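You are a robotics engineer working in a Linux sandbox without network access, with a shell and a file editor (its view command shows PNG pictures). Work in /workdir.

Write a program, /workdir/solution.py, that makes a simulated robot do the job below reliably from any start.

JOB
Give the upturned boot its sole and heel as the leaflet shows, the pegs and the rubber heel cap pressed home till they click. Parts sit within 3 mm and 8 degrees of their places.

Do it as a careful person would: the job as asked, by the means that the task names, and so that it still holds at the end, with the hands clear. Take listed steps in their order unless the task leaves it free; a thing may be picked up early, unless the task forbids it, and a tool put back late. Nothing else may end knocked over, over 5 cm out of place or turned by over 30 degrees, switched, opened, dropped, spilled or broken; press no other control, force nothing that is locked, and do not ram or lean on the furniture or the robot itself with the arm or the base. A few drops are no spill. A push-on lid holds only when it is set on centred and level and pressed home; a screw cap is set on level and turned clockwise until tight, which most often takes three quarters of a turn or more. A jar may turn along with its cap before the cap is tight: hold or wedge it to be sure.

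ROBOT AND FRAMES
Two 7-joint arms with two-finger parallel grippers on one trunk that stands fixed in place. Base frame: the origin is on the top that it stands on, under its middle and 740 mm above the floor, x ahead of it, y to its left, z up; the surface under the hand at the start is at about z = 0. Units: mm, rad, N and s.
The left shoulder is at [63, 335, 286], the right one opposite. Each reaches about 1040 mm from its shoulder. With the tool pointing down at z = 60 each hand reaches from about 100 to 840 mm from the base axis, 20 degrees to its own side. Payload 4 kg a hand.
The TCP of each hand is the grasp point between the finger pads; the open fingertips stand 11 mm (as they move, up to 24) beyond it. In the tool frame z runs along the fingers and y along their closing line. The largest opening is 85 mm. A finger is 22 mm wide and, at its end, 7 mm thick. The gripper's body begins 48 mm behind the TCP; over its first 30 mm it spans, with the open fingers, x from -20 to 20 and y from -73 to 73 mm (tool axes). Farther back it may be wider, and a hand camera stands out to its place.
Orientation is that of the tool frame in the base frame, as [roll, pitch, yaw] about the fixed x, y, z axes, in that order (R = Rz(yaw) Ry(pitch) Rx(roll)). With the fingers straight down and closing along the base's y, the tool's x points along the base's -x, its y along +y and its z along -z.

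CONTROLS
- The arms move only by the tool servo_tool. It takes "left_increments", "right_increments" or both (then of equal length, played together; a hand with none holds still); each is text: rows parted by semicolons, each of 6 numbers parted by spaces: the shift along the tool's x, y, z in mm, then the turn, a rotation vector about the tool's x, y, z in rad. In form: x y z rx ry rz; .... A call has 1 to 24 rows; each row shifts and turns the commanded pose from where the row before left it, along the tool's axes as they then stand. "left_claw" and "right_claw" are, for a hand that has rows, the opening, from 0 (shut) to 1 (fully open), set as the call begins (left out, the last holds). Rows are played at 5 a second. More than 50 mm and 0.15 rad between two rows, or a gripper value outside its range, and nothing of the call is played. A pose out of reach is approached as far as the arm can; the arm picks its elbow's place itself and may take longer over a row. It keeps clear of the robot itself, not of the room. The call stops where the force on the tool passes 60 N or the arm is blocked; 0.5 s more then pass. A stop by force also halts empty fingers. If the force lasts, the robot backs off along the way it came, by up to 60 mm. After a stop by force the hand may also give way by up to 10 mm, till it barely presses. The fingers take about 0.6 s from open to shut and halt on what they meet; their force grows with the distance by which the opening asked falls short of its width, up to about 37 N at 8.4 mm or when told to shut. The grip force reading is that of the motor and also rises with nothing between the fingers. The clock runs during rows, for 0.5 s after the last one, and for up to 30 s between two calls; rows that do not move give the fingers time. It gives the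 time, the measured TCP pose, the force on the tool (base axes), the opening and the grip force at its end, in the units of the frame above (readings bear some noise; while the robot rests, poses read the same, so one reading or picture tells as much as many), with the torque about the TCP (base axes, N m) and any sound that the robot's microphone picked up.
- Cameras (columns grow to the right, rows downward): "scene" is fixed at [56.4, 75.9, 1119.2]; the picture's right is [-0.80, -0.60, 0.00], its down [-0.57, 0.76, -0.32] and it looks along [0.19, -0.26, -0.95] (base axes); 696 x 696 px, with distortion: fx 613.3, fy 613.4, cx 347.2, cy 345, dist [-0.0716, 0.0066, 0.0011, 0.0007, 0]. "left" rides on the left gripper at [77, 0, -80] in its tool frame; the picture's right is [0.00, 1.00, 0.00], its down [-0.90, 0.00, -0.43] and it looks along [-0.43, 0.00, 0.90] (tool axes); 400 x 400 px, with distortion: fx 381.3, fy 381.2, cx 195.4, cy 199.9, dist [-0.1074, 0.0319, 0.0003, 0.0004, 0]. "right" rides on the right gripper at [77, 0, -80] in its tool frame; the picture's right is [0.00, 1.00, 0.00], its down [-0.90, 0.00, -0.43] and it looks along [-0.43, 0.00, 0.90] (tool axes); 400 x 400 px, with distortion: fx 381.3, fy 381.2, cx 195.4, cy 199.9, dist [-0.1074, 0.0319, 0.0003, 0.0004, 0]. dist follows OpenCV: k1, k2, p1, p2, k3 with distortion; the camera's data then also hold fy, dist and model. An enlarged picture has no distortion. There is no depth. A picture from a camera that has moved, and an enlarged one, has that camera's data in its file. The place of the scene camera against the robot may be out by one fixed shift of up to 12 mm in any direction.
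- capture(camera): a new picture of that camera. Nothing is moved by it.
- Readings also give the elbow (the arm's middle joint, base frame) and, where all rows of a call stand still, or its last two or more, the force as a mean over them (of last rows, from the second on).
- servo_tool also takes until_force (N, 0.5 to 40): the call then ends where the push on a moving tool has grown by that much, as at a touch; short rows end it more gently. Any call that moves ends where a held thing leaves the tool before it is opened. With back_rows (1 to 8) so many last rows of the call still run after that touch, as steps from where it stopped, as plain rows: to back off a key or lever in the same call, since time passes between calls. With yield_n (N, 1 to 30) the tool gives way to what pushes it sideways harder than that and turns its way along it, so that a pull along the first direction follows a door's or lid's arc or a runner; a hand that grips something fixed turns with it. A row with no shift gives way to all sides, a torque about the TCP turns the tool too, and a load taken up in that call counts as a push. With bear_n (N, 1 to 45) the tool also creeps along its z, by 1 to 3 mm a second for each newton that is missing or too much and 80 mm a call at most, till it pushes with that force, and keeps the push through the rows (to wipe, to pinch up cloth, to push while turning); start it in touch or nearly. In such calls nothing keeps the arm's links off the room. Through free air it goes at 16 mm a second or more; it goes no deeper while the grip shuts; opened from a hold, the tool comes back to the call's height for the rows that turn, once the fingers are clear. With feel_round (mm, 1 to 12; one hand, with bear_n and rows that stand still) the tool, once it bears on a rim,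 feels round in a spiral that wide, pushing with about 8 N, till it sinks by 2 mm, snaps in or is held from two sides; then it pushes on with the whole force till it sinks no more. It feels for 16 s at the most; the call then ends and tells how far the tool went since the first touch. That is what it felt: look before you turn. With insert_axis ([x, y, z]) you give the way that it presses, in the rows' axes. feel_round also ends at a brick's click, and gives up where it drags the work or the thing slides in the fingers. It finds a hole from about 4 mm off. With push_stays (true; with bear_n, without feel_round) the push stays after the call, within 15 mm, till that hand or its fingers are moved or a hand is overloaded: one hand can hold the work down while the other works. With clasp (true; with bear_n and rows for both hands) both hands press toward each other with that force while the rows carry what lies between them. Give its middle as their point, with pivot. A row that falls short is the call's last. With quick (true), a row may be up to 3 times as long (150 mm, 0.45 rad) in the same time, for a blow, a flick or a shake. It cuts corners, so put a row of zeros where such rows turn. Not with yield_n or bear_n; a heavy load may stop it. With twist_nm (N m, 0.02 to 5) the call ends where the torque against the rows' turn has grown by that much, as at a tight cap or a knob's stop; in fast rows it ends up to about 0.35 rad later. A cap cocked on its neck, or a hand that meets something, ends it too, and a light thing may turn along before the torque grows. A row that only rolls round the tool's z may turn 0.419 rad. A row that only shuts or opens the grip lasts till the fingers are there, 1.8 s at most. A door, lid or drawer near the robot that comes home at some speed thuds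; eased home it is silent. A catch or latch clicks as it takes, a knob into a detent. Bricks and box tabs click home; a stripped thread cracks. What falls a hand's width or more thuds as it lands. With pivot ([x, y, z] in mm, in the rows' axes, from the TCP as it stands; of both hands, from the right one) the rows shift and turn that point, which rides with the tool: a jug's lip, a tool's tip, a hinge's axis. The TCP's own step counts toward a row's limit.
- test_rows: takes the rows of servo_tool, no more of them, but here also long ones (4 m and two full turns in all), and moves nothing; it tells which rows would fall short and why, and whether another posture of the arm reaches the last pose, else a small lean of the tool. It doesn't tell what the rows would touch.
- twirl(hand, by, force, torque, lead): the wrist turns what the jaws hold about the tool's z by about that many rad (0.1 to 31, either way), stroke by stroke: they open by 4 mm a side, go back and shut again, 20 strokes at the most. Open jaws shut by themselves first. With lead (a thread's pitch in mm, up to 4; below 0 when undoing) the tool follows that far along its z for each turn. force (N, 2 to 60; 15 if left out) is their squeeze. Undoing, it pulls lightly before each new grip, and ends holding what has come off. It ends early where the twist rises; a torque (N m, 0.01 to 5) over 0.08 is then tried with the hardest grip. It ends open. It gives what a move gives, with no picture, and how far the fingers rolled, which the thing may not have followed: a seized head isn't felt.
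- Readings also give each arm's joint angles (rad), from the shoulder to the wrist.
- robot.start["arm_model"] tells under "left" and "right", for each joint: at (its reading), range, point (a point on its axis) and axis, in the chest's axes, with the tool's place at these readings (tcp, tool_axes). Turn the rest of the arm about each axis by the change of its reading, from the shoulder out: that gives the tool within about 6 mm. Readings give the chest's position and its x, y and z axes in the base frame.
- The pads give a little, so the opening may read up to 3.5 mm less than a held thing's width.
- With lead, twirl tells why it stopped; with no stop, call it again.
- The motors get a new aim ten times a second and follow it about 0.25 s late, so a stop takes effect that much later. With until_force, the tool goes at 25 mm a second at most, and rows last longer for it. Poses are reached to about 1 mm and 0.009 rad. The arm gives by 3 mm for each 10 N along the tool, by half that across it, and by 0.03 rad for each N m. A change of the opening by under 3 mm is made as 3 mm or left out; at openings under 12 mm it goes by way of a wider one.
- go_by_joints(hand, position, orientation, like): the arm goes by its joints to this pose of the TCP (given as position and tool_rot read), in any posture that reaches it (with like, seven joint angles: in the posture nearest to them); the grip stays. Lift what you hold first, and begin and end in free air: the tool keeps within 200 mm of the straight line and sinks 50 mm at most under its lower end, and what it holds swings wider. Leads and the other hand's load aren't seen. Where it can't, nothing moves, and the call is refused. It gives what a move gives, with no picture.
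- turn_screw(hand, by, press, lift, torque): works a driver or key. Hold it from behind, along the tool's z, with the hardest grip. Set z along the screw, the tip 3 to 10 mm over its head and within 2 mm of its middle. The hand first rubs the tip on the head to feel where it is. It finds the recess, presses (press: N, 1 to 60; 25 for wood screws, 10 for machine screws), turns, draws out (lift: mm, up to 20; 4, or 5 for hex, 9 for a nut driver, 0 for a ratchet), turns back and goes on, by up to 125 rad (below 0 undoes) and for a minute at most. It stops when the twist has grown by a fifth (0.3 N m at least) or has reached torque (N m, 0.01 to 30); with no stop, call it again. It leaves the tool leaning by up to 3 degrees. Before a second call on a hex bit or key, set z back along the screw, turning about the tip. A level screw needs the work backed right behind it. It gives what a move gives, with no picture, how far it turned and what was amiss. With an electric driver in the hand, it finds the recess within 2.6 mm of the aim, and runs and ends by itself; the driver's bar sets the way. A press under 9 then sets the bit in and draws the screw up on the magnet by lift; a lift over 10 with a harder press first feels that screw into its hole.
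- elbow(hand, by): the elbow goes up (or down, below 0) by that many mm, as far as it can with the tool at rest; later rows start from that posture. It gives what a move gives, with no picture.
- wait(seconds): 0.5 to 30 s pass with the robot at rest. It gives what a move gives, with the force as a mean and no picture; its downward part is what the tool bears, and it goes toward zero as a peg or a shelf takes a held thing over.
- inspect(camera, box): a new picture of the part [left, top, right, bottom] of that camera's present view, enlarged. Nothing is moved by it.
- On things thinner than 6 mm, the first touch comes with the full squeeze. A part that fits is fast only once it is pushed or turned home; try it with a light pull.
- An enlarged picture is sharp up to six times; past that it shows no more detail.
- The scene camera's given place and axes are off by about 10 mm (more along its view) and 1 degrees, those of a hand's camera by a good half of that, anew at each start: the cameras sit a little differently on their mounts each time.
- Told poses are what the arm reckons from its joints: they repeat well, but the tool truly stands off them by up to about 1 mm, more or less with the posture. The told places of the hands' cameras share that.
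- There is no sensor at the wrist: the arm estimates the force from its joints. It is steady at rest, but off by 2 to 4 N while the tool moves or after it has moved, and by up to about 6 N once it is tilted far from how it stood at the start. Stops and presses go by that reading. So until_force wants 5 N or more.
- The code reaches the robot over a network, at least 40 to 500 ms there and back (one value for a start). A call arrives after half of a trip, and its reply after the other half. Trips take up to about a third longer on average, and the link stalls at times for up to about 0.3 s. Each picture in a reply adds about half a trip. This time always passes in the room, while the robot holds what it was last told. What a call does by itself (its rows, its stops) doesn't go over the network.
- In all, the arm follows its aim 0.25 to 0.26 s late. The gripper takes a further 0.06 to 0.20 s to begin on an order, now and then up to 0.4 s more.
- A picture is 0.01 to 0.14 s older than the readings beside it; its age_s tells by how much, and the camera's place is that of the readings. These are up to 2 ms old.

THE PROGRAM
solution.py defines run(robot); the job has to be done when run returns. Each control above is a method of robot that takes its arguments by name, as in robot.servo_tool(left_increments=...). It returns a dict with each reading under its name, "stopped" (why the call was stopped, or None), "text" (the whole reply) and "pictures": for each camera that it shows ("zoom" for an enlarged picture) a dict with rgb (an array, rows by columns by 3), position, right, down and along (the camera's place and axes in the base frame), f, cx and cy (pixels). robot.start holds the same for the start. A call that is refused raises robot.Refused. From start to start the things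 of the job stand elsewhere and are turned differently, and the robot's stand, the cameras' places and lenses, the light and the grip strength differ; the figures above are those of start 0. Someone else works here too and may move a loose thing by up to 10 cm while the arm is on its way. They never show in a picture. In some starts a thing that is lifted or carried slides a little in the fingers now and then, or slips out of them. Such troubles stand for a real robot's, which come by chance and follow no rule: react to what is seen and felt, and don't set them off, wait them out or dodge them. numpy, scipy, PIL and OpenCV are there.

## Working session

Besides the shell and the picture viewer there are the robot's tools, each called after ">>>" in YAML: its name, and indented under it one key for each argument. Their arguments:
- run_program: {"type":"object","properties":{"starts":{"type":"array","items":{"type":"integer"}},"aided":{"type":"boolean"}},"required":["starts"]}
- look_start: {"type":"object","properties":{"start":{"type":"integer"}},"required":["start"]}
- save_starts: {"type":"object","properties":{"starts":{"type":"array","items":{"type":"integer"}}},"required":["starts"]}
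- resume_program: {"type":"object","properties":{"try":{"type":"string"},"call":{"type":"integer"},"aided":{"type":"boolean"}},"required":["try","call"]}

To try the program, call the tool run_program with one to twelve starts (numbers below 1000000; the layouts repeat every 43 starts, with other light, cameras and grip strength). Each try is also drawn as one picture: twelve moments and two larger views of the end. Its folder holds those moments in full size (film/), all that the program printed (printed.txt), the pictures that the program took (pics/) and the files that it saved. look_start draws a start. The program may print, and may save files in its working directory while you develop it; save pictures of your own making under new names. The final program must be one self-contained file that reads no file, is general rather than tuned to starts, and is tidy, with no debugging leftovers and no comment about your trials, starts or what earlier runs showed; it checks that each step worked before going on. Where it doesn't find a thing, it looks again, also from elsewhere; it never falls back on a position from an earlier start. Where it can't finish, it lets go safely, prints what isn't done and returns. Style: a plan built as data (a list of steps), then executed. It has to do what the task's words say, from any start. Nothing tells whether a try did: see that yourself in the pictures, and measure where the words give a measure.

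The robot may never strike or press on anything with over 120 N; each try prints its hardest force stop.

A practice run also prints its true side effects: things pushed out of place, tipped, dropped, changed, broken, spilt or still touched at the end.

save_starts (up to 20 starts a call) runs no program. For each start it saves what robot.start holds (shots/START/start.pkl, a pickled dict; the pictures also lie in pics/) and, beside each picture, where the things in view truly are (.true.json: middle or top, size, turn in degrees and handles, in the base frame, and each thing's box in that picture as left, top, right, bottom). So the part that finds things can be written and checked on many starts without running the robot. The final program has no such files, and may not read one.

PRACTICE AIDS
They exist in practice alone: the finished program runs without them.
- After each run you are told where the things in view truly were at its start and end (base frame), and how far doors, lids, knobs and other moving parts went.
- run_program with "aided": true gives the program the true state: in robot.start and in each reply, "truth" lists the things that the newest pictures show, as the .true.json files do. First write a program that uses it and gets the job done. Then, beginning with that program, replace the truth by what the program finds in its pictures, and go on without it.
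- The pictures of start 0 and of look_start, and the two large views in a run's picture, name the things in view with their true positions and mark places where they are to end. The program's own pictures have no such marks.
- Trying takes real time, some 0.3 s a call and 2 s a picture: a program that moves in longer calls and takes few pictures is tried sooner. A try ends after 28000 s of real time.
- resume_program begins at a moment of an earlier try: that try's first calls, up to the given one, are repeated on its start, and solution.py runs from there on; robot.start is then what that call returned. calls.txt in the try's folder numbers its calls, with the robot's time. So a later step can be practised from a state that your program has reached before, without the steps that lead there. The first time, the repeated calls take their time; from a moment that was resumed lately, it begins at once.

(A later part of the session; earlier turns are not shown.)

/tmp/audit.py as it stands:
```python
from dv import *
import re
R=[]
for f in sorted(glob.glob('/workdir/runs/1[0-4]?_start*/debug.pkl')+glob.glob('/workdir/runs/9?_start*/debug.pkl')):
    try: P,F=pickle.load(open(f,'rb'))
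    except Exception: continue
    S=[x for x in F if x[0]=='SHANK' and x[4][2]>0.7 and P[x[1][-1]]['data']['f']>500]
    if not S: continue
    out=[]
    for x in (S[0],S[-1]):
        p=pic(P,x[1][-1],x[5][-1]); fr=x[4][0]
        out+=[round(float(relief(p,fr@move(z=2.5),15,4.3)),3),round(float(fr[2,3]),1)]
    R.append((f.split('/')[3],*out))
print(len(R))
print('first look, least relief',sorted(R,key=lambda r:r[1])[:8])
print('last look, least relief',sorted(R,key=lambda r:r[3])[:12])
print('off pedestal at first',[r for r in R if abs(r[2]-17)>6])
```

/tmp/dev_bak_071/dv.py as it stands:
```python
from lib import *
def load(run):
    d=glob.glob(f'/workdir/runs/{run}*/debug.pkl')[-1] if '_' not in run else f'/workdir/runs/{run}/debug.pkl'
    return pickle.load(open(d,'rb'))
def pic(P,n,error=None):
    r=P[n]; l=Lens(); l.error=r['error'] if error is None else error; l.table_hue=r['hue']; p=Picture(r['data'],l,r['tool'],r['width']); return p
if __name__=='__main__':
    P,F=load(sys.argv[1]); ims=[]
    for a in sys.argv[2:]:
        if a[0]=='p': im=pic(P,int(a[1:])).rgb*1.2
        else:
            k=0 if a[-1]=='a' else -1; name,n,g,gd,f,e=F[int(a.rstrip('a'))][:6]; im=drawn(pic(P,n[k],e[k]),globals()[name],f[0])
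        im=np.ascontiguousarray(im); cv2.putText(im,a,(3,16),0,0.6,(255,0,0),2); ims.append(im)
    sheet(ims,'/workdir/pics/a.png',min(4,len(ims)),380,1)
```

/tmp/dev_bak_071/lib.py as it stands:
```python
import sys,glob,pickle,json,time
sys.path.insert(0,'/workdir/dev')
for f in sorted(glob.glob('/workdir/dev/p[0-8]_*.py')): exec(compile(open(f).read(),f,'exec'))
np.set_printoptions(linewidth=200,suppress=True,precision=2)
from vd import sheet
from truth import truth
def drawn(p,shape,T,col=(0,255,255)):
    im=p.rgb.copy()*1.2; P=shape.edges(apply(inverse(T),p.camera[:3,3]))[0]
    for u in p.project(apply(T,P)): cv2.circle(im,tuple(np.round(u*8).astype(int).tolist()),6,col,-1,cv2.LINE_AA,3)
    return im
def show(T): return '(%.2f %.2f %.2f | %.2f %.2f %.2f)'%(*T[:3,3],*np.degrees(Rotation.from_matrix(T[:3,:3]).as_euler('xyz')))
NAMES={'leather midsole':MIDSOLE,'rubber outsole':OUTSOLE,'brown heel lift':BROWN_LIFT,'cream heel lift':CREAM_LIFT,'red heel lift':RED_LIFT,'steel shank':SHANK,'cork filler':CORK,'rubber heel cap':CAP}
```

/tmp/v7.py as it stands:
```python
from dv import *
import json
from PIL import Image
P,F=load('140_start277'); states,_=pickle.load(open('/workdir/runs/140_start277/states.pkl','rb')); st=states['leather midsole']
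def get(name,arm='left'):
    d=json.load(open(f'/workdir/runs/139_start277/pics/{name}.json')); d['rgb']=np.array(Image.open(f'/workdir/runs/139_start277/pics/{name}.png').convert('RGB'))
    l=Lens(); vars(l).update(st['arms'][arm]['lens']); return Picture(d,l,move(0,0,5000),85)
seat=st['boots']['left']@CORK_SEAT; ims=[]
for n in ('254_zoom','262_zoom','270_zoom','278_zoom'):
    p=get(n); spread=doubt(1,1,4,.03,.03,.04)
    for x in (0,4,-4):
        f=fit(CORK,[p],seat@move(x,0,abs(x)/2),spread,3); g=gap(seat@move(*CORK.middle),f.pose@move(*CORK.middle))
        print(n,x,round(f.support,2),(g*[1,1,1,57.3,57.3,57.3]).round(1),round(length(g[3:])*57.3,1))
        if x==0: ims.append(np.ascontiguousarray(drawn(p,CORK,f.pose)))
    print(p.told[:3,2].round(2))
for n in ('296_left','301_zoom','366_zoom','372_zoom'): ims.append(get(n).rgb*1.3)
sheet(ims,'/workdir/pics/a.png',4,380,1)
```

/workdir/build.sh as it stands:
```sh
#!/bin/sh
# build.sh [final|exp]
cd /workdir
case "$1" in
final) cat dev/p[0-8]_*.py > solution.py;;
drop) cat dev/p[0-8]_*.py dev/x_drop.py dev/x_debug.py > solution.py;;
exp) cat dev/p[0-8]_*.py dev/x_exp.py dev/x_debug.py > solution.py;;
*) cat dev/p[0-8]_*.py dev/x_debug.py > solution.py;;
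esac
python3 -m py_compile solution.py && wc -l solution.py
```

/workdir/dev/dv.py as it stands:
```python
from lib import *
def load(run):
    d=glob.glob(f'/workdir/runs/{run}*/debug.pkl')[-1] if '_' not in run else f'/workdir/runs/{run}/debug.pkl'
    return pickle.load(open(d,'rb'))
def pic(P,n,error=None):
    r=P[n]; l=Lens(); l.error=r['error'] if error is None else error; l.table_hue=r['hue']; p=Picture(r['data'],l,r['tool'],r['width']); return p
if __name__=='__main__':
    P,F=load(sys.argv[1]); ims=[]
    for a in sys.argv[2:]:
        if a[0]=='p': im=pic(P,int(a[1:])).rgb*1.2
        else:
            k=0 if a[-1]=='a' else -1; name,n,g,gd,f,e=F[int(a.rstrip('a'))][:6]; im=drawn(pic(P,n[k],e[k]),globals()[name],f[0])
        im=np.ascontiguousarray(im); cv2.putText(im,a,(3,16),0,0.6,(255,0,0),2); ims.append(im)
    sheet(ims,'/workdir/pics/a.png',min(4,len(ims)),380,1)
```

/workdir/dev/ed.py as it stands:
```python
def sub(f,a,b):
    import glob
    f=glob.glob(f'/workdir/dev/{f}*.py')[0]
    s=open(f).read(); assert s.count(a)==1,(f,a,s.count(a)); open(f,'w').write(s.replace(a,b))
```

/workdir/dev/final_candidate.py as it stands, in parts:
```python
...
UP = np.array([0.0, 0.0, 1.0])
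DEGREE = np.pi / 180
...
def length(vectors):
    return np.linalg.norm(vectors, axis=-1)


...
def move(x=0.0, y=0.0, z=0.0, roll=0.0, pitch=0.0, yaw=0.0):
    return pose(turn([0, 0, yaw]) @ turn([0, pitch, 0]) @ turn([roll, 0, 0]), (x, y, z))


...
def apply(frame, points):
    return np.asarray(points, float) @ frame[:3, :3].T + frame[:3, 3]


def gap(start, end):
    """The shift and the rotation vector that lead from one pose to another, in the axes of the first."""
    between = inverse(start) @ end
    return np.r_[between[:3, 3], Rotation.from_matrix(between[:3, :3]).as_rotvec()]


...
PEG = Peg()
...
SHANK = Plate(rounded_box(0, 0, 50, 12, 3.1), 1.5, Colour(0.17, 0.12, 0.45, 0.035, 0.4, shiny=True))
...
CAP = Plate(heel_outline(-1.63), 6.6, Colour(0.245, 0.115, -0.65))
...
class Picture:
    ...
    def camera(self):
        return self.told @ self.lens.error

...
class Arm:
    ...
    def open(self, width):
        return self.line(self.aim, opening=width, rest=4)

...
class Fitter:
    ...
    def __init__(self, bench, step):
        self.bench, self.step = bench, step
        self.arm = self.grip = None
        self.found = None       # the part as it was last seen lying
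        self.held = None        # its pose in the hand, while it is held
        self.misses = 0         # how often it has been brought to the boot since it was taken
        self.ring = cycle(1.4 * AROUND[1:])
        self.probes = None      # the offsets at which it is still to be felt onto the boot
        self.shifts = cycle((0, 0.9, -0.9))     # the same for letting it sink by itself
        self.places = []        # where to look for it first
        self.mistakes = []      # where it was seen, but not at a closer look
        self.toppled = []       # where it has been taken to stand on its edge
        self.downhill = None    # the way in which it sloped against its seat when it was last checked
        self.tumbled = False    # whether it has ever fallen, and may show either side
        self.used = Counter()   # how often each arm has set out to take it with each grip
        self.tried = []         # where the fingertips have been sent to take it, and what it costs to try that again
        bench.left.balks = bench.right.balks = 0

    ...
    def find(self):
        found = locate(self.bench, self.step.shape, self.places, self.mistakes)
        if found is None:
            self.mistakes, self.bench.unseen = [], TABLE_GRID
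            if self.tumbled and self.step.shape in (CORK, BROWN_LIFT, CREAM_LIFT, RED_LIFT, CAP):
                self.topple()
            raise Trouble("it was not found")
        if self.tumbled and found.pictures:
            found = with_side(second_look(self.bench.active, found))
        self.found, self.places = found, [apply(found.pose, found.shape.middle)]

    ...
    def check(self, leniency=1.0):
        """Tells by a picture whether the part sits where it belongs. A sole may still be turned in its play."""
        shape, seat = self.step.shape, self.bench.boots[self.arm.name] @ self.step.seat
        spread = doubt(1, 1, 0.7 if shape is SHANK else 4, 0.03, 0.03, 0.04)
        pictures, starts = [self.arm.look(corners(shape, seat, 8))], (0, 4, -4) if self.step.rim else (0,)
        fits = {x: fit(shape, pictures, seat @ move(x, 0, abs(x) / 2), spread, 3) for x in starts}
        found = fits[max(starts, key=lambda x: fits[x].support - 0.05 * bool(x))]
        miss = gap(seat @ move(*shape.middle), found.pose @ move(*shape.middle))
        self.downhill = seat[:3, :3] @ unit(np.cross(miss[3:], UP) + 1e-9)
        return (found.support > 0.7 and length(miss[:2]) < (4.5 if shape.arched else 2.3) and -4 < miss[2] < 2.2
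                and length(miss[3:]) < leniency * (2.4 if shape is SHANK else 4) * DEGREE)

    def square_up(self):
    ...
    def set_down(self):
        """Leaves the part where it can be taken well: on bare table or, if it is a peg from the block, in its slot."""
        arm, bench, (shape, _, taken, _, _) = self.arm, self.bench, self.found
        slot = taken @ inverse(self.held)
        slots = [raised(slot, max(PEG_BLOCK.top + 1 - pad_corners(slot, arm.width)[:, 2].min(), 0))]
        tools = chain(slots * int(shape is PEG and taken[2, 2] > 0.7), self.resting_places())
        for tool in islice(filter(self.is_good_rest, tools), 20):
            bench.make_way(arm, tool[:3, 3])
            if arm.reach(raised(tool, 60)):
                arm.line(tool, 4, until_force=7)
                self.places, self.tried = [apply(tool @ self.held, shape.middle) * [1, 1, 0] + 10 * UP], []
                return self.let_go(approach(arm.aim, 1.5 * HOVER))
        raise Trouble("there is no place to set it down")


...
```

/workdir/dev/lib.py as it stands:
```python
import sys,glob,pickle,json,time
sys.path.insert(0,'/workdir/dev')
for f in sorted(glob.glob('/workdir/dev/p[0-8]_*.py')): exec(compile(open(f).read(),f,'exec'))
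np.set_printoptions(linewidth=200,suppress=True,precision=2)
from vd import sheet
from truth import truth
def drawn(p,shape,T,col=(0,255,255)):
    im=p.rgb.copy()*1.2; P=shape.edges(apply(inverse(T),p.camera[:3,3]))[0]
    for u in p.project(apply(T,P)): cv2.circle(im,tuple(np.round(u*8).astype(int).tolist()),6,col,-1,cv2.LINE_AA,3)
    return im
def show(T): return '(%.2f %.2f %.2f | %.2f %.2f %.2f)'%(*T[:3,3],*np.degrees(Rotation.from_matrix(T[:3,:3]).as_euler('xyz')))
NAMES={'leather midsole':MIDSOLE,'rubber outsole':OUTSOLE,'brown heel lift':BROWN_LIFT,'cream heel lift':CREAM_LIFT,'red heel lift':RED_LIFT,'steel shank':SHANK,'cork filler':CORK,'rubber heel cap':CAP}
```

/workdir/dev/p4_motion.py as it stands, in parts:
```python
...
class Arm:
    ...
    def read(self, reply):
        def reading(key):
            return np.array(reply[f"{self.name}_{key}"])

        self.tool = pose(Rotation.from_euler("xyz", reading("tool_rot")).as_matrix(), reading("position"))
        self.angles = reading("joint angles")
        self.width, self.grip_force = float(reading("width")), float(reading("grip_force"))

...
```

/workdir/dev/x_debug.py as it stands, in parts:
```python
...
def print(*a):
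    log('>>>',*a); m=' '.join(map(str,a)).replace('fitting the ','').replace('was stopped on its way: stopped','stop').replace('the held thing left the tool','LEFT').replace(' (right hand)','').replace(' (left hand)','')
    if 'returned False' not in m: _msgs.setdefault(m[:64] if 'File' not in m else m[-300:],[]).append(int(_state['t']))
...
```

```bash
cd /workdir/dev; cat > /tmp/ck.py <<'EOF'
from dv import *
R=[]
for f in sorted(glob.glob('/workdir/runs/1[0-4]?_start*/debug.pkl')):
    try: P,F=pickle.load(open(f,'rb'))
    except Exception: continue
    for nm in ('CORK','SHANK'):
        sh=globals()[nm]
        idx=[i for i in range(len(F)-2) if all(F[i+k][0]==nm and F[i+k][1]==F[i][1] for k in range(3)) and F[i][2][2,3]>100 and abs(length((F[i+1][2]-F[i][2])[:3,3])-4.47)<0.1 and abs(length((F[i+2][2]-F[i][2])[:3,3])-4.47)<0.1]
        for j,i in enumerate(idx):
            seat=F[i][2]; k=max(range(3),key=lambda k:F[i+k][4][2]-0.05*bool(k)); fr=F[i+k][4][0]
            g=gap(seat@move(*sh.middle),fr@move(*sh.middle))
            p=pic(P,F[i][1][-1],F[i][5][-1])
            R.append((nm,f.split('/')[3],j==len(idx)-1,len(idx),i+k,F[i+k][4][2],length(g[:2]),g[2],length(g[3:])*57.3,length(g[3:5])*57.3,np.degrees(np.arccos(-p.camera[2,2]))))
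pickle.dump(R,open('/tmp/ck.pkl','wb'))
for nm in ('CORK','SHANK'):
    A=np.array([r[5:] for r in R if r[0]==nm and r[2]])
    print(nm,len(A)); print(np.percentile(A,[0,2,10,50,90,98,100],axis=0).round(2))
    for r in R:
        if r[0]==nm and (r[3]>1 or r[6]>1.6 or abs(r[7])>1.8 or r[8]>3): print(r[1:5],np.round(r[5:],2))
EOF
PYTHONPATH=.:$PYTHONPATH python3 /tmp/ck.py
```

```text
CORK 63
[[ 0.95  0.08 -0.96  0.09  0.02 15.88]
 [ 0.98  0.15 -0.87  0.11  0.03 24.71]
 [ 0.99  0.27 -0.78  0.15  0.08 25.02]
 [ 1.    0.54 -0.46  0.41  0.19 25.67]
 [ 1.    0.86  0.03  1.36  1.34 26.67]
 [ 1.    0.98  0.74  4.36  4.33 35.84]
 [ 1.    1.09  0.89  4.51  4.5  36.42]]
('122_start227', False, 2, 51) [ 1.    0.23 -0.46  5.27  5.26 25.16]
('122_start227', True, 2, 54) [ 0.99  0.85 -0.66  0.62  0.49 25.65]
('127_start235', False, 2, 52) [ 1.    0.28 -0.27  4.39  4.35 24.77]
('127_start235', True, 2, 55) [ 1.    0.22 -0.23  4.39  4.36 25.36]
('127_start239', False, 2, 75) [ 1.    0.4   0.09  4.37  4.34 25.39]
('127_start239', True, 2, 78) [ 1.    0.55 -0.    4.29  4.25 25.38]
('127_start243', False, 2, 82) [ 1.    1.12  1.61  6.02  6.02 26.24]
('127_start243', True, 2, 85) [ 1.    0.47 -0.6   0.31  0.19 25.86]
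('129_start240', False, 2, 54) [ 1.    0.23 -0.17  4.55  4.55 25.66]
('129_start240', True, 2, 57) [ 1.    0.32 -0.38  4.51  4.5  25.37]
('136_start253', False, 2, 62) [ 1.    0.38  1.91  5.66  5.66 25.6 ]
('136_start253', True, 2, 65) [ 0.99  0.39 -0.51  1.34  1.34 25.09]
('137_start262', False, 3, 54) [ 0.99  0.56  2.7   4.82  4.74 25.46]
('137_start262', False, 3, 57) [ 0.99  0.49  0.68  5.72  5.72 24.89]
('137_start262', True, 3, 62) [ 0.98  0.78  0.89  0.98  0.87 34.87]
('138_start271', False, 2, 48) [ 1.    0.11 -0.37  4.27  4.26 34.76]
('138_start271', True, 2, 51) [ 1.    0.4  -0.38  3.92  3.91 24.87]
('138_start272', True, 1, 59) [ 0.95  0.6  -0.45  3.91  3.91 35.23]
SHANK 65
[[ 0.97  0.06 -0.38  0.11  0.07 14.27]
 [ 0.98  0.12 -0.23  0.18  0.08 14.61]
 [ 1.    0.18 -0.13  0.25  0.15 15.95]
 [ 1.    0.49  0.03  0.73  0.46 35.51]
 [ 1.    1.36  0.5   1.56  1.47 46.04]
 [ 1.    1.62  0.83  1.82  1.76 54.74]
 [ 1.    1.66  0.87  2.48  2.41 67.25]]
('119_start248', False, 2, 0) [ 1.    2.42 -0.93  5.39  5.29 20.99]
('119_start248', True, 2, 3) [ 1.    0.12  0.01  0.25  0.21 15.32]
('120_start291', False, 2, 0) [ 1.    0.19  0.11  3.5   3.46 16.41]
('120_start291', True, 2, 3) [ 1.    0.98  0.29  0.74  0.71 15.34]
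('127_start239', True, 1, 67) [ 1.    1.62  0.73  0.71  0.71 48.46]
('136_start252', False, 2, 42) [ 1.    0.54 -0.41  2.53  2.47 36.43]
('136_start252', True, 2, 45) [ 1.    0.43 -0.38  2.48  2.41 35.85]
('136_start255', False, 2, 47) [ 1.    1.1   0.48  4.05  4.05 32.92]
('136_start255', True, 2, 50) [ 1.    1.26  0.09  0.41  0.37 15.8 ]
('136_start258', True, 1, 46) [ 1.    1.66  0.64  0.76  0.73 67.25]
('138_start268', True, 1, 39) [ 1.    1.62  0.87  1.61  1.61 48.33]
('138_start463', False, 2, 35) [ 1.    0.06  0.05  3.64  3.64 16.3 ]
('138_start463', True, 2, 38) [ 1.    0.69  0.12  0.72  0.35 15.95]
```

```bash
cd /workdir/dev; cp -r /workdir/dev /tmp/dev_backup_139 2>/dev/null; cat > /tmp/e1.py <<'EOF'
from ed import *
sub('p7','''        if self.tumbled and found.pictures:
''','''        if found.pictures and (self.tumbled or self.used and self.step.shape in (SHANK, CAP)):
''')
sub('p7','''                self.places, self.tried = [apply(tool @ self.held, shape.middle) * [1, 1, 0] + 10 * UP], []
''','''                self.places, self.tried = [apply(tool @ self.held, shape.middle) * [1, 1, 0] + 10 * UP], []
                self.tumbled |= shape is not PEG
''')
sub('p7','''        return (found.support > 0.7 and length(miss[:2]) < (4.5 if shape.arched else 2.3) and -4 < miss[2] < 2.2
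                and length(miss[3:]) < leniency * (2.4 if shape is SHANK else 4) * DEGREE)
''','''        deepest = -1.8 if self.step.rim else -4         # what leans on the rim of a pocket looks smaller, as if deeper
        return (found.support > 0.7 and length(miss[:2]) < (4.5 if shape.arched else 2.3) and deepest < miss[2] < 2.2
                and length(miss[3:]) < leniency * (2.4 if shape is SHANK else 4) * DEGREE)
''')
sub('p7','''        self.tumbled = False    # whether it has ever fallen, and may show either side''','''        self.tumbled = False    # whether it has ever fallen or been set down, and may show either side''')
import re
s=open('/workdir/dev/p4_motion.py').read()
s=re.sub(r'\btrial\b','growth',s)
open('/workdir/dev/p4_motion.py','w').write(s)
EOF
PYTHONPATH=.:$PYTHONPATH python3 /tmp/e1.py; awk 'length>120' p[0-8]_*.py; grep -n growth p4_motion.py; cd ..; ./build.sh; cd dev;  PYTHONPATH=.:$PYTHONPATH python3 /tmp/v7.py; PYTHONPATH=.:$PYTHONPATH python3 /tmp/audit.py
```

```text
284:        for growth in range(160):
285:            own, others = trees[growth % 2], trees[1 - growth % 2]
286:            way = own[chance.integers(len(own)) * (growth > 5)]
287:            if growth < 6:
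288:                tool = raised(way[-1].tool, max(CRUISE + 80 * (growth // 2 - 1) - way[-1].tool[2, 3], 30))
298:                        return (own[-1] + other[::-1])[::1 - 2 * (growth % 2)][1:]
2194 solution.py
254_zoom 0 0.86 [ 1.2  0.2  5.7 -3.4 -8.2 -0.1] 8.9
254_zoom 4 0.86 [ 2.4  0.1  8.4 -3.4 -8.9 -0. ] 9.5
254_zoom -4 0.72 [ 0.  -0.   6.5 -2.4  0.6  0.4] 2.6
[-0.01  0.38 -0.92]
262_zoom 0 0.93 [ 0.7  0.4  7.2 -4.6 -7.6 -1.6] 9.0
262_zoom 4 0.82 [ 3.4  0.2  7.9 -3.   0.5 -1.1] 3.2
262_zoom -4 0.79 [ -1.9   0.5   4.9  -4.5 -11.3  -2.1] 12.3
[-0.    0.43 -0.9 ]
270_zoom 0 0.92 [-1.7  2.6 -2.1  1.   1.9 -1.1] 2.4
270_zoom 4 0.9 [ 0.1 -1.4  3.7 -4.4  0.5 -0.9] 4.5
270_zoom -4 0.7 [-3.1 -1.3  4.3 -3.8  0.7 -1.1] 4.0
[ 0.58  0.   -0.82]
278_zoom 0 0.9 [-0.9  2.2 -2.9  2.  -2.  -2.6] 3.8
278_zoom 4 0.83 [-0.8  1.8 -2.2  1.9 -2.1 -2.8] 4.0
278_zoom -4 0.78 [-1.5  0.7  0.   0.   0.4 -1. ] 1.0
[ 0.43  0.   -0.9 ]
111
first look, least relief [('116_start248', 0.048, 140.4, 0.053, 140.9), ('117_start248', 0.049, 140.4, 0.043, 140.7), ('118_start248', 0.049, 140.4, 0.049, 140.6), ('119_start248', 0.049, 140.4, 0.071, 142.0), ('120_start291', 0.054, 141.5, 0.066, 142.2), ('108_start208', 0.057, 16.5, 0.127, 141.4), ('115_start219', 0.061, 16.8, 0.12, 141.7), ('103_start222', 0.062, 15.2, 0.055, 141.3)]
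last look, least relief [('115_start248', 0.113, 15.7, 0.013, 145.7), ('107_start197', 0.091, 16.3, 0.041, 142.0), ('138_start463', 0.088, 15.2, 0.041, 142.0), ('117_start248', 0.049, 140.4, 0.043, 140.7), ('118_start248', 0.049, 140.4, 0.049, 140.6), ('116_start248', 0.048, 140.4, 0.053, 140.9), ('103_start222', 0.062, 15.2, 0.055, 141.3), ('122_start377', 0.106, 15.7, 0.058, 141.6), ('138_start420', 0.124, 16.0, 0.059, 143.1), ('127_start236', 0.104, 15.8, 0.06, 142.1), ('137_start1056', 0.111, 15.1, 0.06, 141.9), ('138_start437', 0.068, 15.3, 0.061, 142.1)]
off pedestal at first [('116_start248', 0.048, 140.4, 0.053, 140.9), ('117_start248', 0.049, 140.4, 0.043, 140.7), ('118_start248', 0.049, 140.4, 0.049, 140.6), ('119_start248', 0.049, 140.4, 0.071, 142.0), ('120_start291', 0.054, 141.5, 0.066, 142.2)]
```

>>> run_program:
  starts: [289,290,292,293,294,295,296,297,298,299,300,301]

```text
start 289: the program ran to its end; ended at 833 s after 399 calls; force stops 0; side effects: none; picture: runs/141_start289/film.png
truly, at the start (base frame, mm): leather midsole middle [357.0, 354.0, 22.0], turned -83.0 degrees; rubber outsole middle [194.0, 203.0, 9.0], turned -9.0 degrees; brown heel lift middle [450.0, -334.0, 19.0], turned -97.0 degrees; cream heel lift middle [469.0, -165.0, 19.0], turned -97.0 degrees; red heel lift middle [459.0, -250.0, 19.0], turned -97.0 degrees; steel shank middle [370.0, -155.0, 19.0], turned -97.0 degrees; cork filler middle [360.0, -239.0, 19.0], turned -97.0 degrees; rubber heel cap middle [350.0, -323.0, 21.0], turned -97.0 degrees; leaflet middle [633.0, 58.0, 133.0], turned -90.0 degrees; heel board middle [405.0, -245.0, 9.0], turned -97.0 degrees
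truly, at the end (base frame, mm): leather midsole middle [317.0, 47.0, 150.0], turned -90.0 degrees; rubber outsole middle [317.0, 47.0, 154.0], turned -90.0 degrees; brown heel lift middle [316.0, 115.0, 154.0], turned -90.0 degrees; cream heel lift middle [316.0, 115.0, 159.0], turned -90.0 degrees; red heel lift middle [316.0, 114.0, 163.0], turned -90.0 degrees; beech peg middle [329.0, 104.0, 152.0], turned -141.0 degrees; rubber heel cap middle [317.0, 113.0, 170.0], turned -90.0 degrees; peg block middle [154.0, -95.0, 8.0], turned -107.0 degrees; leaflet middle [633.0, 58.0, 133.0], turned -90.0 degrees; heel board middle [405.0, -245.0, 9.0], turned -97.0 degrees; sole board middle [285.0, 319.0, 14.0], turned -71.0 degrees
leather midsole: the pegs did not find the holes @446x2 | leather midsole: set_down @466 | leather midsole: probe [-0.7  1.2] @513 | rubber outsole: it yields, and has to be taken by its middle @556 | red heel lift: the right arm stop: LEFT; the commanded pose is n @706 | The sole and the heel are fitted. @832

start 290: the program ran to its end; ended at 619 s after 328 calls; force stops 0; side effects: none; picture: runs/141_start290/film.png
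truly, at the start (base frame, mm): leather midsole middle [326.0, 346.0, 15.0], turned 26.0 degrees; rubber outsole middle [138.0, 64.0, 6.0], turned -112.0 degrees; brown heel lift middle [399.0, -366.0, 19.0], turned -87.0 degrees; cream heel lift middle [390.0, -197.0, 19.0], turned -87.0 degrees; red heel lift middle [394.0, -282.0, 19.0], turned -87.0 degrees; steel shank middle [290.0, -204.0, 19.0], turned -87.0 degrees; cork filler middle [295.0, -289.0, 19.0], turned -87.0 degrees; rubber heel cap middle [300.0, -373.0, 21.0], turned -87.0 degrees; leaflet middle [573.0, -38.0, 133.0], turned -90.0 degrees
truly, at the end (base frame, mm): leather midsole middle [267.0, -3.0, 150.0], turned -91.0 degrees; rubber outsole middle [267.0, -3.0, 154.0], turned -91.0 degrees; brown heel lift middle [267.0, 65.0, 154.0], turned -91.0 degrees; cream heel lift middle [267.0, 64.0, 159.0], turned -91.0 degrees; red heel lift middle [267.0, 64.0, 163.0], turned -90.0 degrees; beech peg middle [279.0, 54.0, 152.0], turned -90.0 degrees; beech peg middle [267.0, 76.0, 152.0], turned -134.0 degrees; rubber heel cap middle [267.0, 63.0, 170.0], turned -90.0 degrees; peg block middle [78.0, -164.0, 8.0], turned -59.0 degrees; leaflet middle [573.0, -38.0, 133.0], turned -90.0 degrees; heel board middle [340.0, -286.0, 9.0], turned -87.0 degrees; sole board middle [317.0, 311.0, 14.0], turned -92.0 degrees
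rubber outsole: it yields, and has to be taken by its middle @415 | The sole and the heel are fitted. @618

start 292: the program ran to its end; ended at 717 s after 346 calls; force stops 0; side effects: none; picture: runs/141_start292/film.png
truly, at the start (base frame, mm): leather midsole middle [416.0, 461.0, 13.0], turned 104.0 degrees; rubber outsole middle [203.0, 446.0, 14.0], turned -157.0 degrees; brown heel lift middle [479.0, -247.0, 19.0], turned -93.0 degrees; cream heel lift middle [487.0, -78.0, 19.0], turned -93.0 degrees; red heel lift middle [483.0, -163.0, 19.0], turned -93.0 degrees; steel shank middle [387.0, -74.0, 19.0], turned -93.0 degrees; cork filler middle [384.0, -159.0, 19.0], turned -93.0 degrees; beech peg middle [162.0, -7.0, 21.0], turned -71.0 degrees; beech peg middle [174.0, -45.0, 21.0], turned -71.0 degrees; beech peg middle [187.0, -82.0, 21.0], turned -71.0 degrees; rubber heel cap middle [379.0, -244.0, 21.0], turned -93.0 degrees; heel board middle [429.0, -161.0, 9.0], turned -93.0 degrees; leaflet middle [595.0, 206.0, 133.0], turned -89.0 degrees; peg block middle [174.0, -45.0, 8.0], turned -71.0 degrees
truly, at the end (base frame, mm): leather midsole middle [318.0, 147.0, 150.0], turned -90.0 degrees; rubber outsole middle [318.0, 147.0, 154.0], turned -90.0 degrees; brown heel lift middle [317.0, 215.0, 154.0], turned -90.0 degrees; cream heel lift middle [317.0, 214.0, 159.0], turned -90.0 degrees; red heel lift middle [317.0, 214.0, 163.0], turned -90.0 degrees; beech peg middle [329.0, 204.0, 152.0], turned -90.0 degrees; rubber heel cap middle [317.0, 213.0, 170.0], turned -90.0 degrees; peg block middle [174.0, -45.0, 8.0], turned -71.0 degrees; leaflet middle [595.0, 206.0, 133.0], turned -89.0 degrees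; heel board middle [429.0, -161.0, 9.0], turned -93.0 degrees; sole board middle [312.0, 438.0, 14.0], turned -110.0 degrees
rubber outsole: it yields, and has to be taken by its middle @414 | brown heel lift: the right arm stop: LEFT; the commanded pose is @491 | The sole and the heel are fitted. @717

start 293: the program ran to its end; ended at 689 s after 324 calls; force stops 0; side effects: none; picture: runs/141_start293/film.png
truly, at the start (base frame, mm): leather midsole middle [425.0, 125.0, 9.0], turned -143.0 degrees; rubber outsole middle [253.0, 222.0, 9.0], turned 76.0 degrees; brown heel lift middle [474.0, -327.0, 19.0], turned -85.0 degrees; cream heel lift middle [458.0, -159.0, 19.0], turned -85.0 degrees; red heel lift middle [466.0, -244.0, 19.0], turned -85.0 degrees; steel shank middle [359.0, -169.0, 19.0], turned -85.0 degrees; cork filler middle [367.0, -254.0, 19.0], turned -85.0 degrees; beech peg middle [134.0, -51.0, 21.0], turned -113.0 degrees; beech peg middle [118.0, -88.0, 21.0], turned -113.0 degrees; beech peg middle [103.0, -125.0, 21.0], turned -113.0 degrees; rubber heel cap middle [374.0, -338.0, 21.0], turned -85.0 degrees; leaflet middle [639.0, 72.0, 133.0], turned -91.0 degrees; heel board middle [412.0, -249.0, 9.0], turned -85.0 degrees
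truly, at the end (base frame, mm): leather midsole middle [318.0, 47.0, 150.0], turned -90.0 degrees; rubber outsole middle [318.0, 47.0, 154.0], turned -90.0 degrees; brown heel lift middle [316.0, 115.0, 154.0], turned -90.0 degrees; cream heel lift middle [317.0, 115.0, 159.0], turned -90.0 degrees; red heel lift middle [316.0, 114.0, 163.0], turned -90.0 degrees; beech peg middle [329.0, 104.0, 152.0], turned -165.0 degrees; rubber heel cap middle [317.0, 113.0, 170.0], turned -90.0 degrees; peg block middle [119.0, -88.0, 8.0], turned -113.0 degrees; leaflet middle [639.0, 72.0, 133.0], turned -91.0 degrees; heel board middle [412.0, -249.0, 9.0], turned -85.0 degrees; sole board middle [377.0, 317.0, 14.0], turned -90.0 degrees
rubber outsole: it yields, and has to be taken by its middle @462 | The sole and the heel are fitted. @688

start 294: the program ran to its end; ended at 684 s after 331 calls; force stops 0; side effects: none; picture: runs/141_start294/film.png
truly, at the start (base frame, mm): leather midsole middle [491.0, 371.0, 14.0], turned 98.0 degrees; rubber outsole middle [258.0, 256.0, 10.0], turned 120.0 degrees; brown heel lift middle [453.0, -348.0, 19.0], turned -97.0 degrees; cream heel lift middle [473.0, -179.0, 19.0], turned -97.0 degrees; red heel lift middle [463.0, -264.0, 19.0], turned -97.0 degrees; steel shank middle [374.0, -169.0, 19.0], turned -97.0 degrees; cork filler middle [364.0, -253.0, 19.0], turned -97.0 degrees; rubber heel cap middle [354.0, -337.0, 21.0], turned -97.0 degrees; leaflet middle [643.0, 58.0, 133.0], turned -92.0 degrees; heel board middle [409.0, -259.0, 9.0], turned -97.0 degrees
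truly, at the end (base frame, mm): leather midsole middle [318.0, 46.0, 150.0], turned -90.0 degrees; rubber outsole middle [318.0, 47.0, 154.0], turned -90.0 degrees; brown heel lift middle [317.0, 115.0, 154.0], turned -90.0 degrees; cream heel lift middle [316.0, 115.0, 159.0], turned -90.0 degrees; red heel lift middle [317.0, 114.0, 163.0], turned -90.0 degrees; beech peg middle [329.0, 104.0, 152.0], turned -60.0 degrees; rubber heel cap middle [317.0, 113.0, 170.0], turned -90.0 degrees; peg block middle [208.0, -204.0, 8.0], turned -89.0 degrees; leaflet middle [643.0, 58.0, 133.0], turned -92.0 degrees; sole board middle [400.0, 288.0, 14.0], turned -93.0 degrees; heel board middle [409.0, -259.0, 9.0], turned -97.0 degrees
peg 3: probe [-1.4  0. ] @267 | rubber outsole: it yields, and has to be taken by its middle @437 | The sole and the heel are fitted. @683

start 295: the program ran to its end; ended at 579 s after 319 calls; force stops 0; side effects: none; picture: runs/141_start295/film.png
truly, at the start (base frame, mm): leather midsole middle [487.0, 73.0, 5.0], turned 93.0 degrees; rubber outsole middle [123.0, 156.0, 9.0], turned -132.0 degrees; brown heel lift middle [452.0, -318.0, 19.0], turned -89.0 degrees; cream heel lift middle [450.0, -148.0, 19.0], turned -89.0 degrees; red heel lift middle [451.0, -233.0, 19.0], turned -89.0 degrees; steel shank middle [350.0, -150.0, 19.0], turned -89.0 degrees; cork filler middle [351.0, -235.0, 19.0], turned -89.0 degrees; beech peg middle [217.0, -71.0, 21.0], turned -103.0 degrees; beech peg middle [208.0, -110.0, 21.0], turned -103.0 degrees; beech peg middle [199.0, -149.0, 21.0], turned -103.0 degrees; rubber heel cap middle [352.0, -320.0, 21.0], turned -89.0 degrees; leaflet middle [641.0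, 67.0, 133.0], turned -90.0 degrees; heel board middle [396.0, -235.0, 9.0], turned -89.0 degrees
truly, at the end (base frame, mm): leather midsole middle [317.0, 47.0, 150.0], turned -90.0 degrees; rubber outsole middle [317.0, 47.0, 154.0], turned -90.0 degrees; brown heel lift middle [316.0, 114.0, 154.0], turned -91.0 degrees; cream heel lift middle [316.0, 114.0, 159.0], turned -91.0 degrees; red heel lift middle [317.0, 113.0, 163.0], turned -91.0 degrees; beech peg middle [329.0, 104.0, 152.0], turned -135.0 degrees; rubber heel cap middle [317.0, 113.0, 170.0], turned -90.0 degrees; peg block middle [208.0, -110.0, 8.0], turned -103.0 degrees; leaflet middle [641.0, 67.0, 133.0], turned -90.0 degrees; heel board middle [396.0, -235.0, 9.0], turned -89.0 degrees; sole board middle [267.0, 349.0, 14.0], turned -79.0 degrees
rubber outsole: it yields, and has to be taken by its middle @388 | The sole and the heel are fitted. @578

start 296: the program ran to its end; ended at 632 s after 322 calls; force stops 0; side effects: none; picture: runs/141_start296/film.png
truly, at the start (base frame, mm): leather midsole middle [384.0, 384.0, 17.0], turned 29.0 degrees; rubber outsole middle [168.0, 82.0, 6.0], turned 154.0 degrees; brown heel lift middle [483.0, -279.0, 19.0], turned -86.0 degrees; cream heel lift middle [472.0, -110.0, 19.0], turned -86.0 degrees; red heel lift middle [478.0, -195.0, 19.0], turned -86.0 degrees; steel shank middle [373.0, -117.0, 19.0], turned -86.0 degrees; cork filler middle [378.0, -202.0, 19.0], turned -86.0 degrees; beech peg middle [174.0, -107.0, 21.0], turned -69.0 degrees; beech peg middle [188.0, -144.0, 21.0], turned -69.0 degrees; beech peg middle [203.0, -182.0, 21.0], turned -69.0 degrees; rubber heel cap middle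 [383.0, -287.0, 21.0], turned -86.0 degrees; leaflet middle [647.0, 69.0, 133.0], turned -89.0 degrees; heel board middle [423.0, -199.0, 9.0], turned -86.0 degrees; peg block middle [188.0, -144.0, 8.0], turned -69.0 degrees
truly, at the end (base frame, mm): leather midsole middle [317.0, 46.0, 150.0], turned -90.0 degrees; rubber outsole middle [317.0, 46.0, 154.0], turned -90.0 degrees; brown heel lift middle [317.0, 115.0, 154.0], turned -91.0 degrees; cream heel lift middle [317.0, 114.0, 159.0], turned -90.0 degrees; red heel lift middle [317.0, 114.0, 163.0], turned -90.0 degrees; beech peg middle [305.0, 104.0, 152.0], turned -75.0 degrees; beech peg middle [329.0, 104.0, 152.0], turned -105.0 degrees; beech peg middle [317.0, 126.0, 152.0], turned -30.0 degrees; rubber heel cap middle [317.0, 113.0, 170.0], turned -90.0 degrees; peg block middle [188.0, -144.0, 8.0], turned -69.0 degrees; heel board middle [423.0, -199.0, 9.0], turned -86.0 degrees; leaflet middle [647.0, 69.0, 133.0], turned -89.0 degrees; sole board middle [292.0, 299.0, 14.0], turned -73.0 degrees
rubber outsole: it yields, and has to be taken by its middle @417 | The sole and the heel are fitted. @631

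start 297: the program ran to its end; ended at 758 s after 384 calls; force stops 0; side effects: none; picture: runs/141_start297/film.png
truly, at the start (base frame, mm): leather midsole middle [429.0, 346.0, 12.0], turned 7.0 degrees; brown heel lift middle [453.0, -211.0, 19.0], turned -88.0 degrees; cream heel lift middle [448.0, -41.0, 19.0], turned -88.0 degrees; red heel lift middle [450.0, -127.0, 19.0], turned -88.0 degrees; steel shank middle [348.0, -46.0, 19.0], turned -88.0 degrees; cork filler middle [351.0, -131.0, 19.0], turned -88.0 degrees; beech peg middle [244.0, -14.0, 21.0], turned -83.0 degrees; beech peg middle [249.0, -54.0, 21.0], turned -83.0 degrees; beech peg middle [254.0, -94.0, 21.0], turned -83.0 degrees; rubber heel cap middle [353.0, -215.0, 21.0], turned -88.0 degrees; heel board middle [396.0, -129.0, 9.0], turned -88.0 degrees; leaflet middle [646.0, 160.0, 133.0], turned -90.0 degrees; peg block middle [249.0, -54.0, 8.0], turned -83.0 degrees
truly, at the end (base frame, mm): leather midsole middle [317.0, 147.0, 150.0], turned -91.0 degrees; rubber outsole middle [317.0, 146.0, 154.0], turned -91.0 degrees; brown heel lift middle [316.0, 215.0, 154.0], turned -90.0 degrees; cream heel lift middle [316.0, 214.0, 159.0], turned -90.0 degrees; red heel lift middle [317.0, 214.0, 163.0], turned -90.0 degrees; beech peg middle [305.0, 204.0, 152.0], turned -118.0 degrees; beech peg middle [329.0, 204.0, 152.0], turned -75.0 degrees; beech peg middle [317.0, 226.0, 152.0], turned -60.0 degrees; rubber heel cap middle [317.0, 213.0, 170.0], turned -90.0 degrees; peg block middle [248.0, -54.0, 8.0], turned -83.0 degrees; heel board middle [396.0, -129.0, 9.0], turned -88.0 degrees; leaflet middle [646.0, 160.0, 133.0], turned -90.0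 degrees; sole board middle [386.0, 434.0, 14.0], turned -78.0 degrees
leather midsole: the fingers met something on their way down @372 | rubber outsole: it yields, and has to be taken by its middle @438x2 | rubber outsole: the left hand stop in row 5: LEFT; the commanded @460 | The sole and the heel are fitted. @758

start 298: the program ran to its end; ended at 679 s after 320 calls; force stops 0; side effects: none; picture: runs/141_start298/film.png
truly, at the start (base frame, mm): leather midsole middle [363.0, 403.0, 25.0], turned -85.0 degrees; rubber outsole middle [195.0, 436.0, 13.0], turned 12.0 degrees; brown heel lift middle [484.0, -172.0, 19.0], turned -89.0 degrees; cream heel lift middle [481.0, -2.0, 19.0], turned -89.0 degrees; red heel lift middle [483.0, -87.0, 19.0], turned -89.0 degrees; steel shank middle [381.0, -5.0, 19.0], turned -89.0 degrees; cork filler middle [383.0, -90.0, 19.0], turned -89.0 degrees; beech peg middle [219.0, 13.0, 21.0], turned -101.0 degrees; beech peg middle [211.0, -27.0, 21.0], turned -101.0 degrees; beech peg middle [203.0, -66.0, 21.0], turned -101.0 degrees; rubber heel cap middle [384.0, -175.0, 21.0], turned -89.0 degrees; heel board middle [428.0, -89.0, 9.0], turned -89.0 degrees; peg block middle [211.0, -27.0, 8.0], turned -101.0 degrees; leaflet middle [591.0, 287.0, 133.0], turned -78.0 degrees
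truly, at the end (base frame, mm): leather midsole middle [318.0, 147.0, 150.0], turned -90.0 degrees; rubber outsole middle [318.0, 147.0, 154.0], turned -90.0 degrees; brown heel lift middle [317.0, 215.0, 154.0], turned -90.0 degrees; cream heel lift middle [317.0, 214.0, 159.0], turned -90.0 degrees; red heel lift middle [317.0, 214.0, 163.0], turned -90.0 degrees; beech peg middle [305.0, 204.0, 152.0], turned -135.0 degrees; beech peg middle [329.0, 204.0, 152.0], turned -135.0 degrees; beech peg middle [317.0, 226.0, 152.0], turned -90.0 degrees; rubber heel cap middle [317.0, 213.0, 170.0], turned -90.0 degrees; peg block middle [211.0, -27.0, 8.0], turned -101.0 degrees; heel board middle [428.0, -89.0, 9.0], turned -89.0 degrees; leaflet middle [591.0, 287.0, 133.0], turned -78.0 degrees; sole board middle [308.0, 399.0, 14.0], turned -85.0 degrees
leather midsole: the left hand stop in row 5: LEFT; the commande @385 | The sole and the heel are fitted. @679

start 299: the program ran to its end; ended at 674 s after 325 calls; force stops 0; side effects: none; picture: runs/141_start299/film.png
truly, at the start (base frame, mm): rubber outsole middle [149.0, 141.0, 10.0], turned 133.0 degrees; brown heel lift middle [477.0, -453.0, 19.0], turned -80.0 degrees; cream heel lift middle [448.0, -286.0, 19.0], turned -80.0 degrees; red heel lift middle [463.0, -371.0, 19.0], turned -80.0 degrees; steel shank middle [350.0, -304.0, 19.0], turned -80.0 degrees; cork filler middle [365.0, -388.0, 19.0], turned -80.0 degrees; beech peg middle [181.0, -328.0, 21.0], turned -112.0 degrees; beech peg middle [166.0, -365.0, 21.0], turned -112.0 degrees; beech peg middle [151.0, -402.0, 21.0], turned -112.0 degrees; rubber heel cap middle [379.0, -472.0, 21.0], turned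 -80.0 degrees; leaflet middle [646.0, -135.0, 133.0], turned -89.0 degrees; heel board middle [409.0, -381.0, 9.0], turned -80.0 degrees; peg block middle [166.0, -365.0, 8.0], turned -112.0 degrees; sole board middle [295.0, 121.0, 14.0], turned -92.0 degrees
truly, at the end (base frame, mm): leather midsole middle [318.0, -153.0, 150.0], turned -90.0 degrees; rubber outsole middle [318.0, -153.0, 154.0], turned -90.0 degrees; brown heel lift middle [317.0, -85.0, 154.0], turned -90.0 degrees; cream heel lift middle [316.0, -86.0, 159.0], turned -90.0 degrees; red heel lift middle [316.0, -86.0, 163.0], turned -90.0 degrees; beech peg middle [329.0, -96.0, 152.0], turned -45.0 degrees; rubber heel cap middle [317.0, -87.0, 170.0], turned -90.0 degrees; heel board middle [409.0, -381.0, 9.0], turned -80.0 degrees; peg block middle [166.0, -365.0, 8.0], turned -112.0 degrees; leaflet middle [646.0, -135.0, 133.0], turned -89.0 degrees; sole board middle [296.0, 121.0, 14.0], turned -92.0 degrees
rubber outsole: it yields, and has to be taken by its middle @443 | The sole and the heel are fitted. @674

start 300: the program ran to its end; ended at 675 s after 368 calls; force stops 0; side effects: none; picture: runs/141_start300/film.png
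truly, at the start (base frame, mm): leather midsole middle [327.0, 120.0, 12.0], turned 5.0 degrees; rubber outsole middle [228.0, 279.0, 12.0], turned -6.0 degrees; brown heel lift middle [478.0, -323.0, 19.0], turned -92.0 degrees; cream heel lift middle [485.0, -154.0, 19.0], turned -92.0 degrees; red heel lift middle [481.0, -239.0, 19.0], turned -92.0 degrees; steel shank middle [385.0, -151.0, 19.0], turned -92.0 degrees; cork filler middle [382.0, -236.0, 19.0], turned -92.0 degrees; beech peg middle [170.0, -157.0, 21.0], turned -79.0 degrees; beech peg middle [178.0, -197.0, 21.0], turned -79.0 degrees; beech peg middle [185.0, -236.0, 21.0], turned -79.0 degrees; rubber heel cap middle [378.0, -320.0, 21.0], turned -92.0 degrees; leaflet middle [646.0, 6.0, 133.0], turned -88.0 degrees; heel board middle [427.0, -238.0, 9.0], turned -92.0 degrees; peg block middle [178.0, -197.0, 8.0], turned -79.0 degrees
truly, at the end (base frame, mm): leather midsole middle [318.0, -3.0, 150.0], turned -90.0 degrees; rubber outsole middle [318.0, -3.0, 154.0], turned -90.0 degrees; brown heel lift middle [316.0, 65.0, 154.0], turned -90.0 degrees; cream heel lift middle [317.0, 64.0, 159.0], turned -90.0 degrees; red heel lift middle [317.0, 65.0, 163.0], turned -90.0 degrees; steel shank middle [317.0, 10.0, 145.0], turned -90.0 degrees; beech peg middle [305.0, 54.0, 152.0], turned -74.0 degrees; beech peg middle [329.0, 54.0, 152.0], turned -44.0 degrees; beech peg middle [317.0, 76.0, 152.0], turned -45.0 degrees; rubber heel cap middle [317.0, 63.0, 170.0], turned -90.0 degrees; peg block middle [177.0, -196.0, 8.0], turned -79.0 degrees; heel board middle [427.0, -238.0, 9.0], turned -92.0 degrees; leaflet middle [646.0, 6.0, 133.0], turned -88.0 degrees; sole board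 middle [347.0, 280.0, 14.0], turned -74.0 degrees
rubber outsole: it yields, and has to be taken by its middle @444 | rubber outsole: probe [-1.4  0. ] @523 | The sole and the heel are fitted. @675

start 301: the program ran to its end; ended at 827 s after 407 calls; force stops 0; side effects: none; picture: runs/141_start301/film.png
truly, at the start (base frame, mm): leather midsole middle [363.0, 218.0, 14.0], turned -173.0 degrees; rubber outsole middle [132.0, 94.0, 9.0], turned -108.0 degrees; brown heel lift middle [479.0, -531.0, 19.0], turned -86.0 degrees; cream heel lift middle [467.0, -361.0, 19.0], turned -86.0 degrees; red heel lift middle [473.0, -447.0, 19.0], turned -86.0 degrees; steel shank middle [368.0, -370.0, 19.0], turned -86.0 degrees; cork filler middle [374.0, -455.0, 19.0], turned -86.0 degrees; beech peg middle [208.0, -355.0, 21.0], turned -78.0 degrees; beech peg middle [216.0, -394.0, 21.0], turned -78.0 degrees; beech peg middle [224.0, -433.0, 21.0], turned -78.0 degrees; rubber heel cap middle [380.0, -539.0, 21.0], turned -86.0 degrees; leaflet middle [630.0, -61.0, 133.0], turned -85.0 degrees; heel board middle [419.0, -451.0, 9.0], turned -86.0 degrees
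truly, at the end (base frame, mm): leather midsole middle [317.0, -153.0, 150.0], turned -90.0 degrees; rubber outsole middle [317.0, -153.0, 154.0], turned -90.0 degrees; brown heel lift middle [317.0, -85.0, 154.0], turned -89.0 degrees; cream heel lift middle [317.0, -86.0, 159.0], turned -89.0 degrees; red heel lift middle [317.0, -86.0, 163.0], turned -89.0 degrees; beech peg middle [329.0, -96.0, 152.0], turned -30.0 degrees; rubber heel cap middle [317.0, -87.0, 170.0], turned -90.0 degrees; peg block middle [216.0, -394.0, 8.0], turned -78.0 degrees; leaflet middle [630.0, -61.0, 133.0], turned -85.0 degrees; heel board middle [421.0, -446.0, 9.0], turned -86.0 degrees; sole board middle [273.0, 158.0, 14.0], turned -96.0 degrees
steel shank: the right hand stop in row 6: LEFT; the commanded p @316 | steel shank: set_down @355 | cork filler: settle True @482 | leather midsole: the left arm stop: LEFT; the commanded pose is  @512 | rubber outsole: it yields, and has to be taken by its middle @585 | rubber outsole: the right arm stop: LEFT; the commanded pose is  @613 | The sole and the heel are fitted. @827
```

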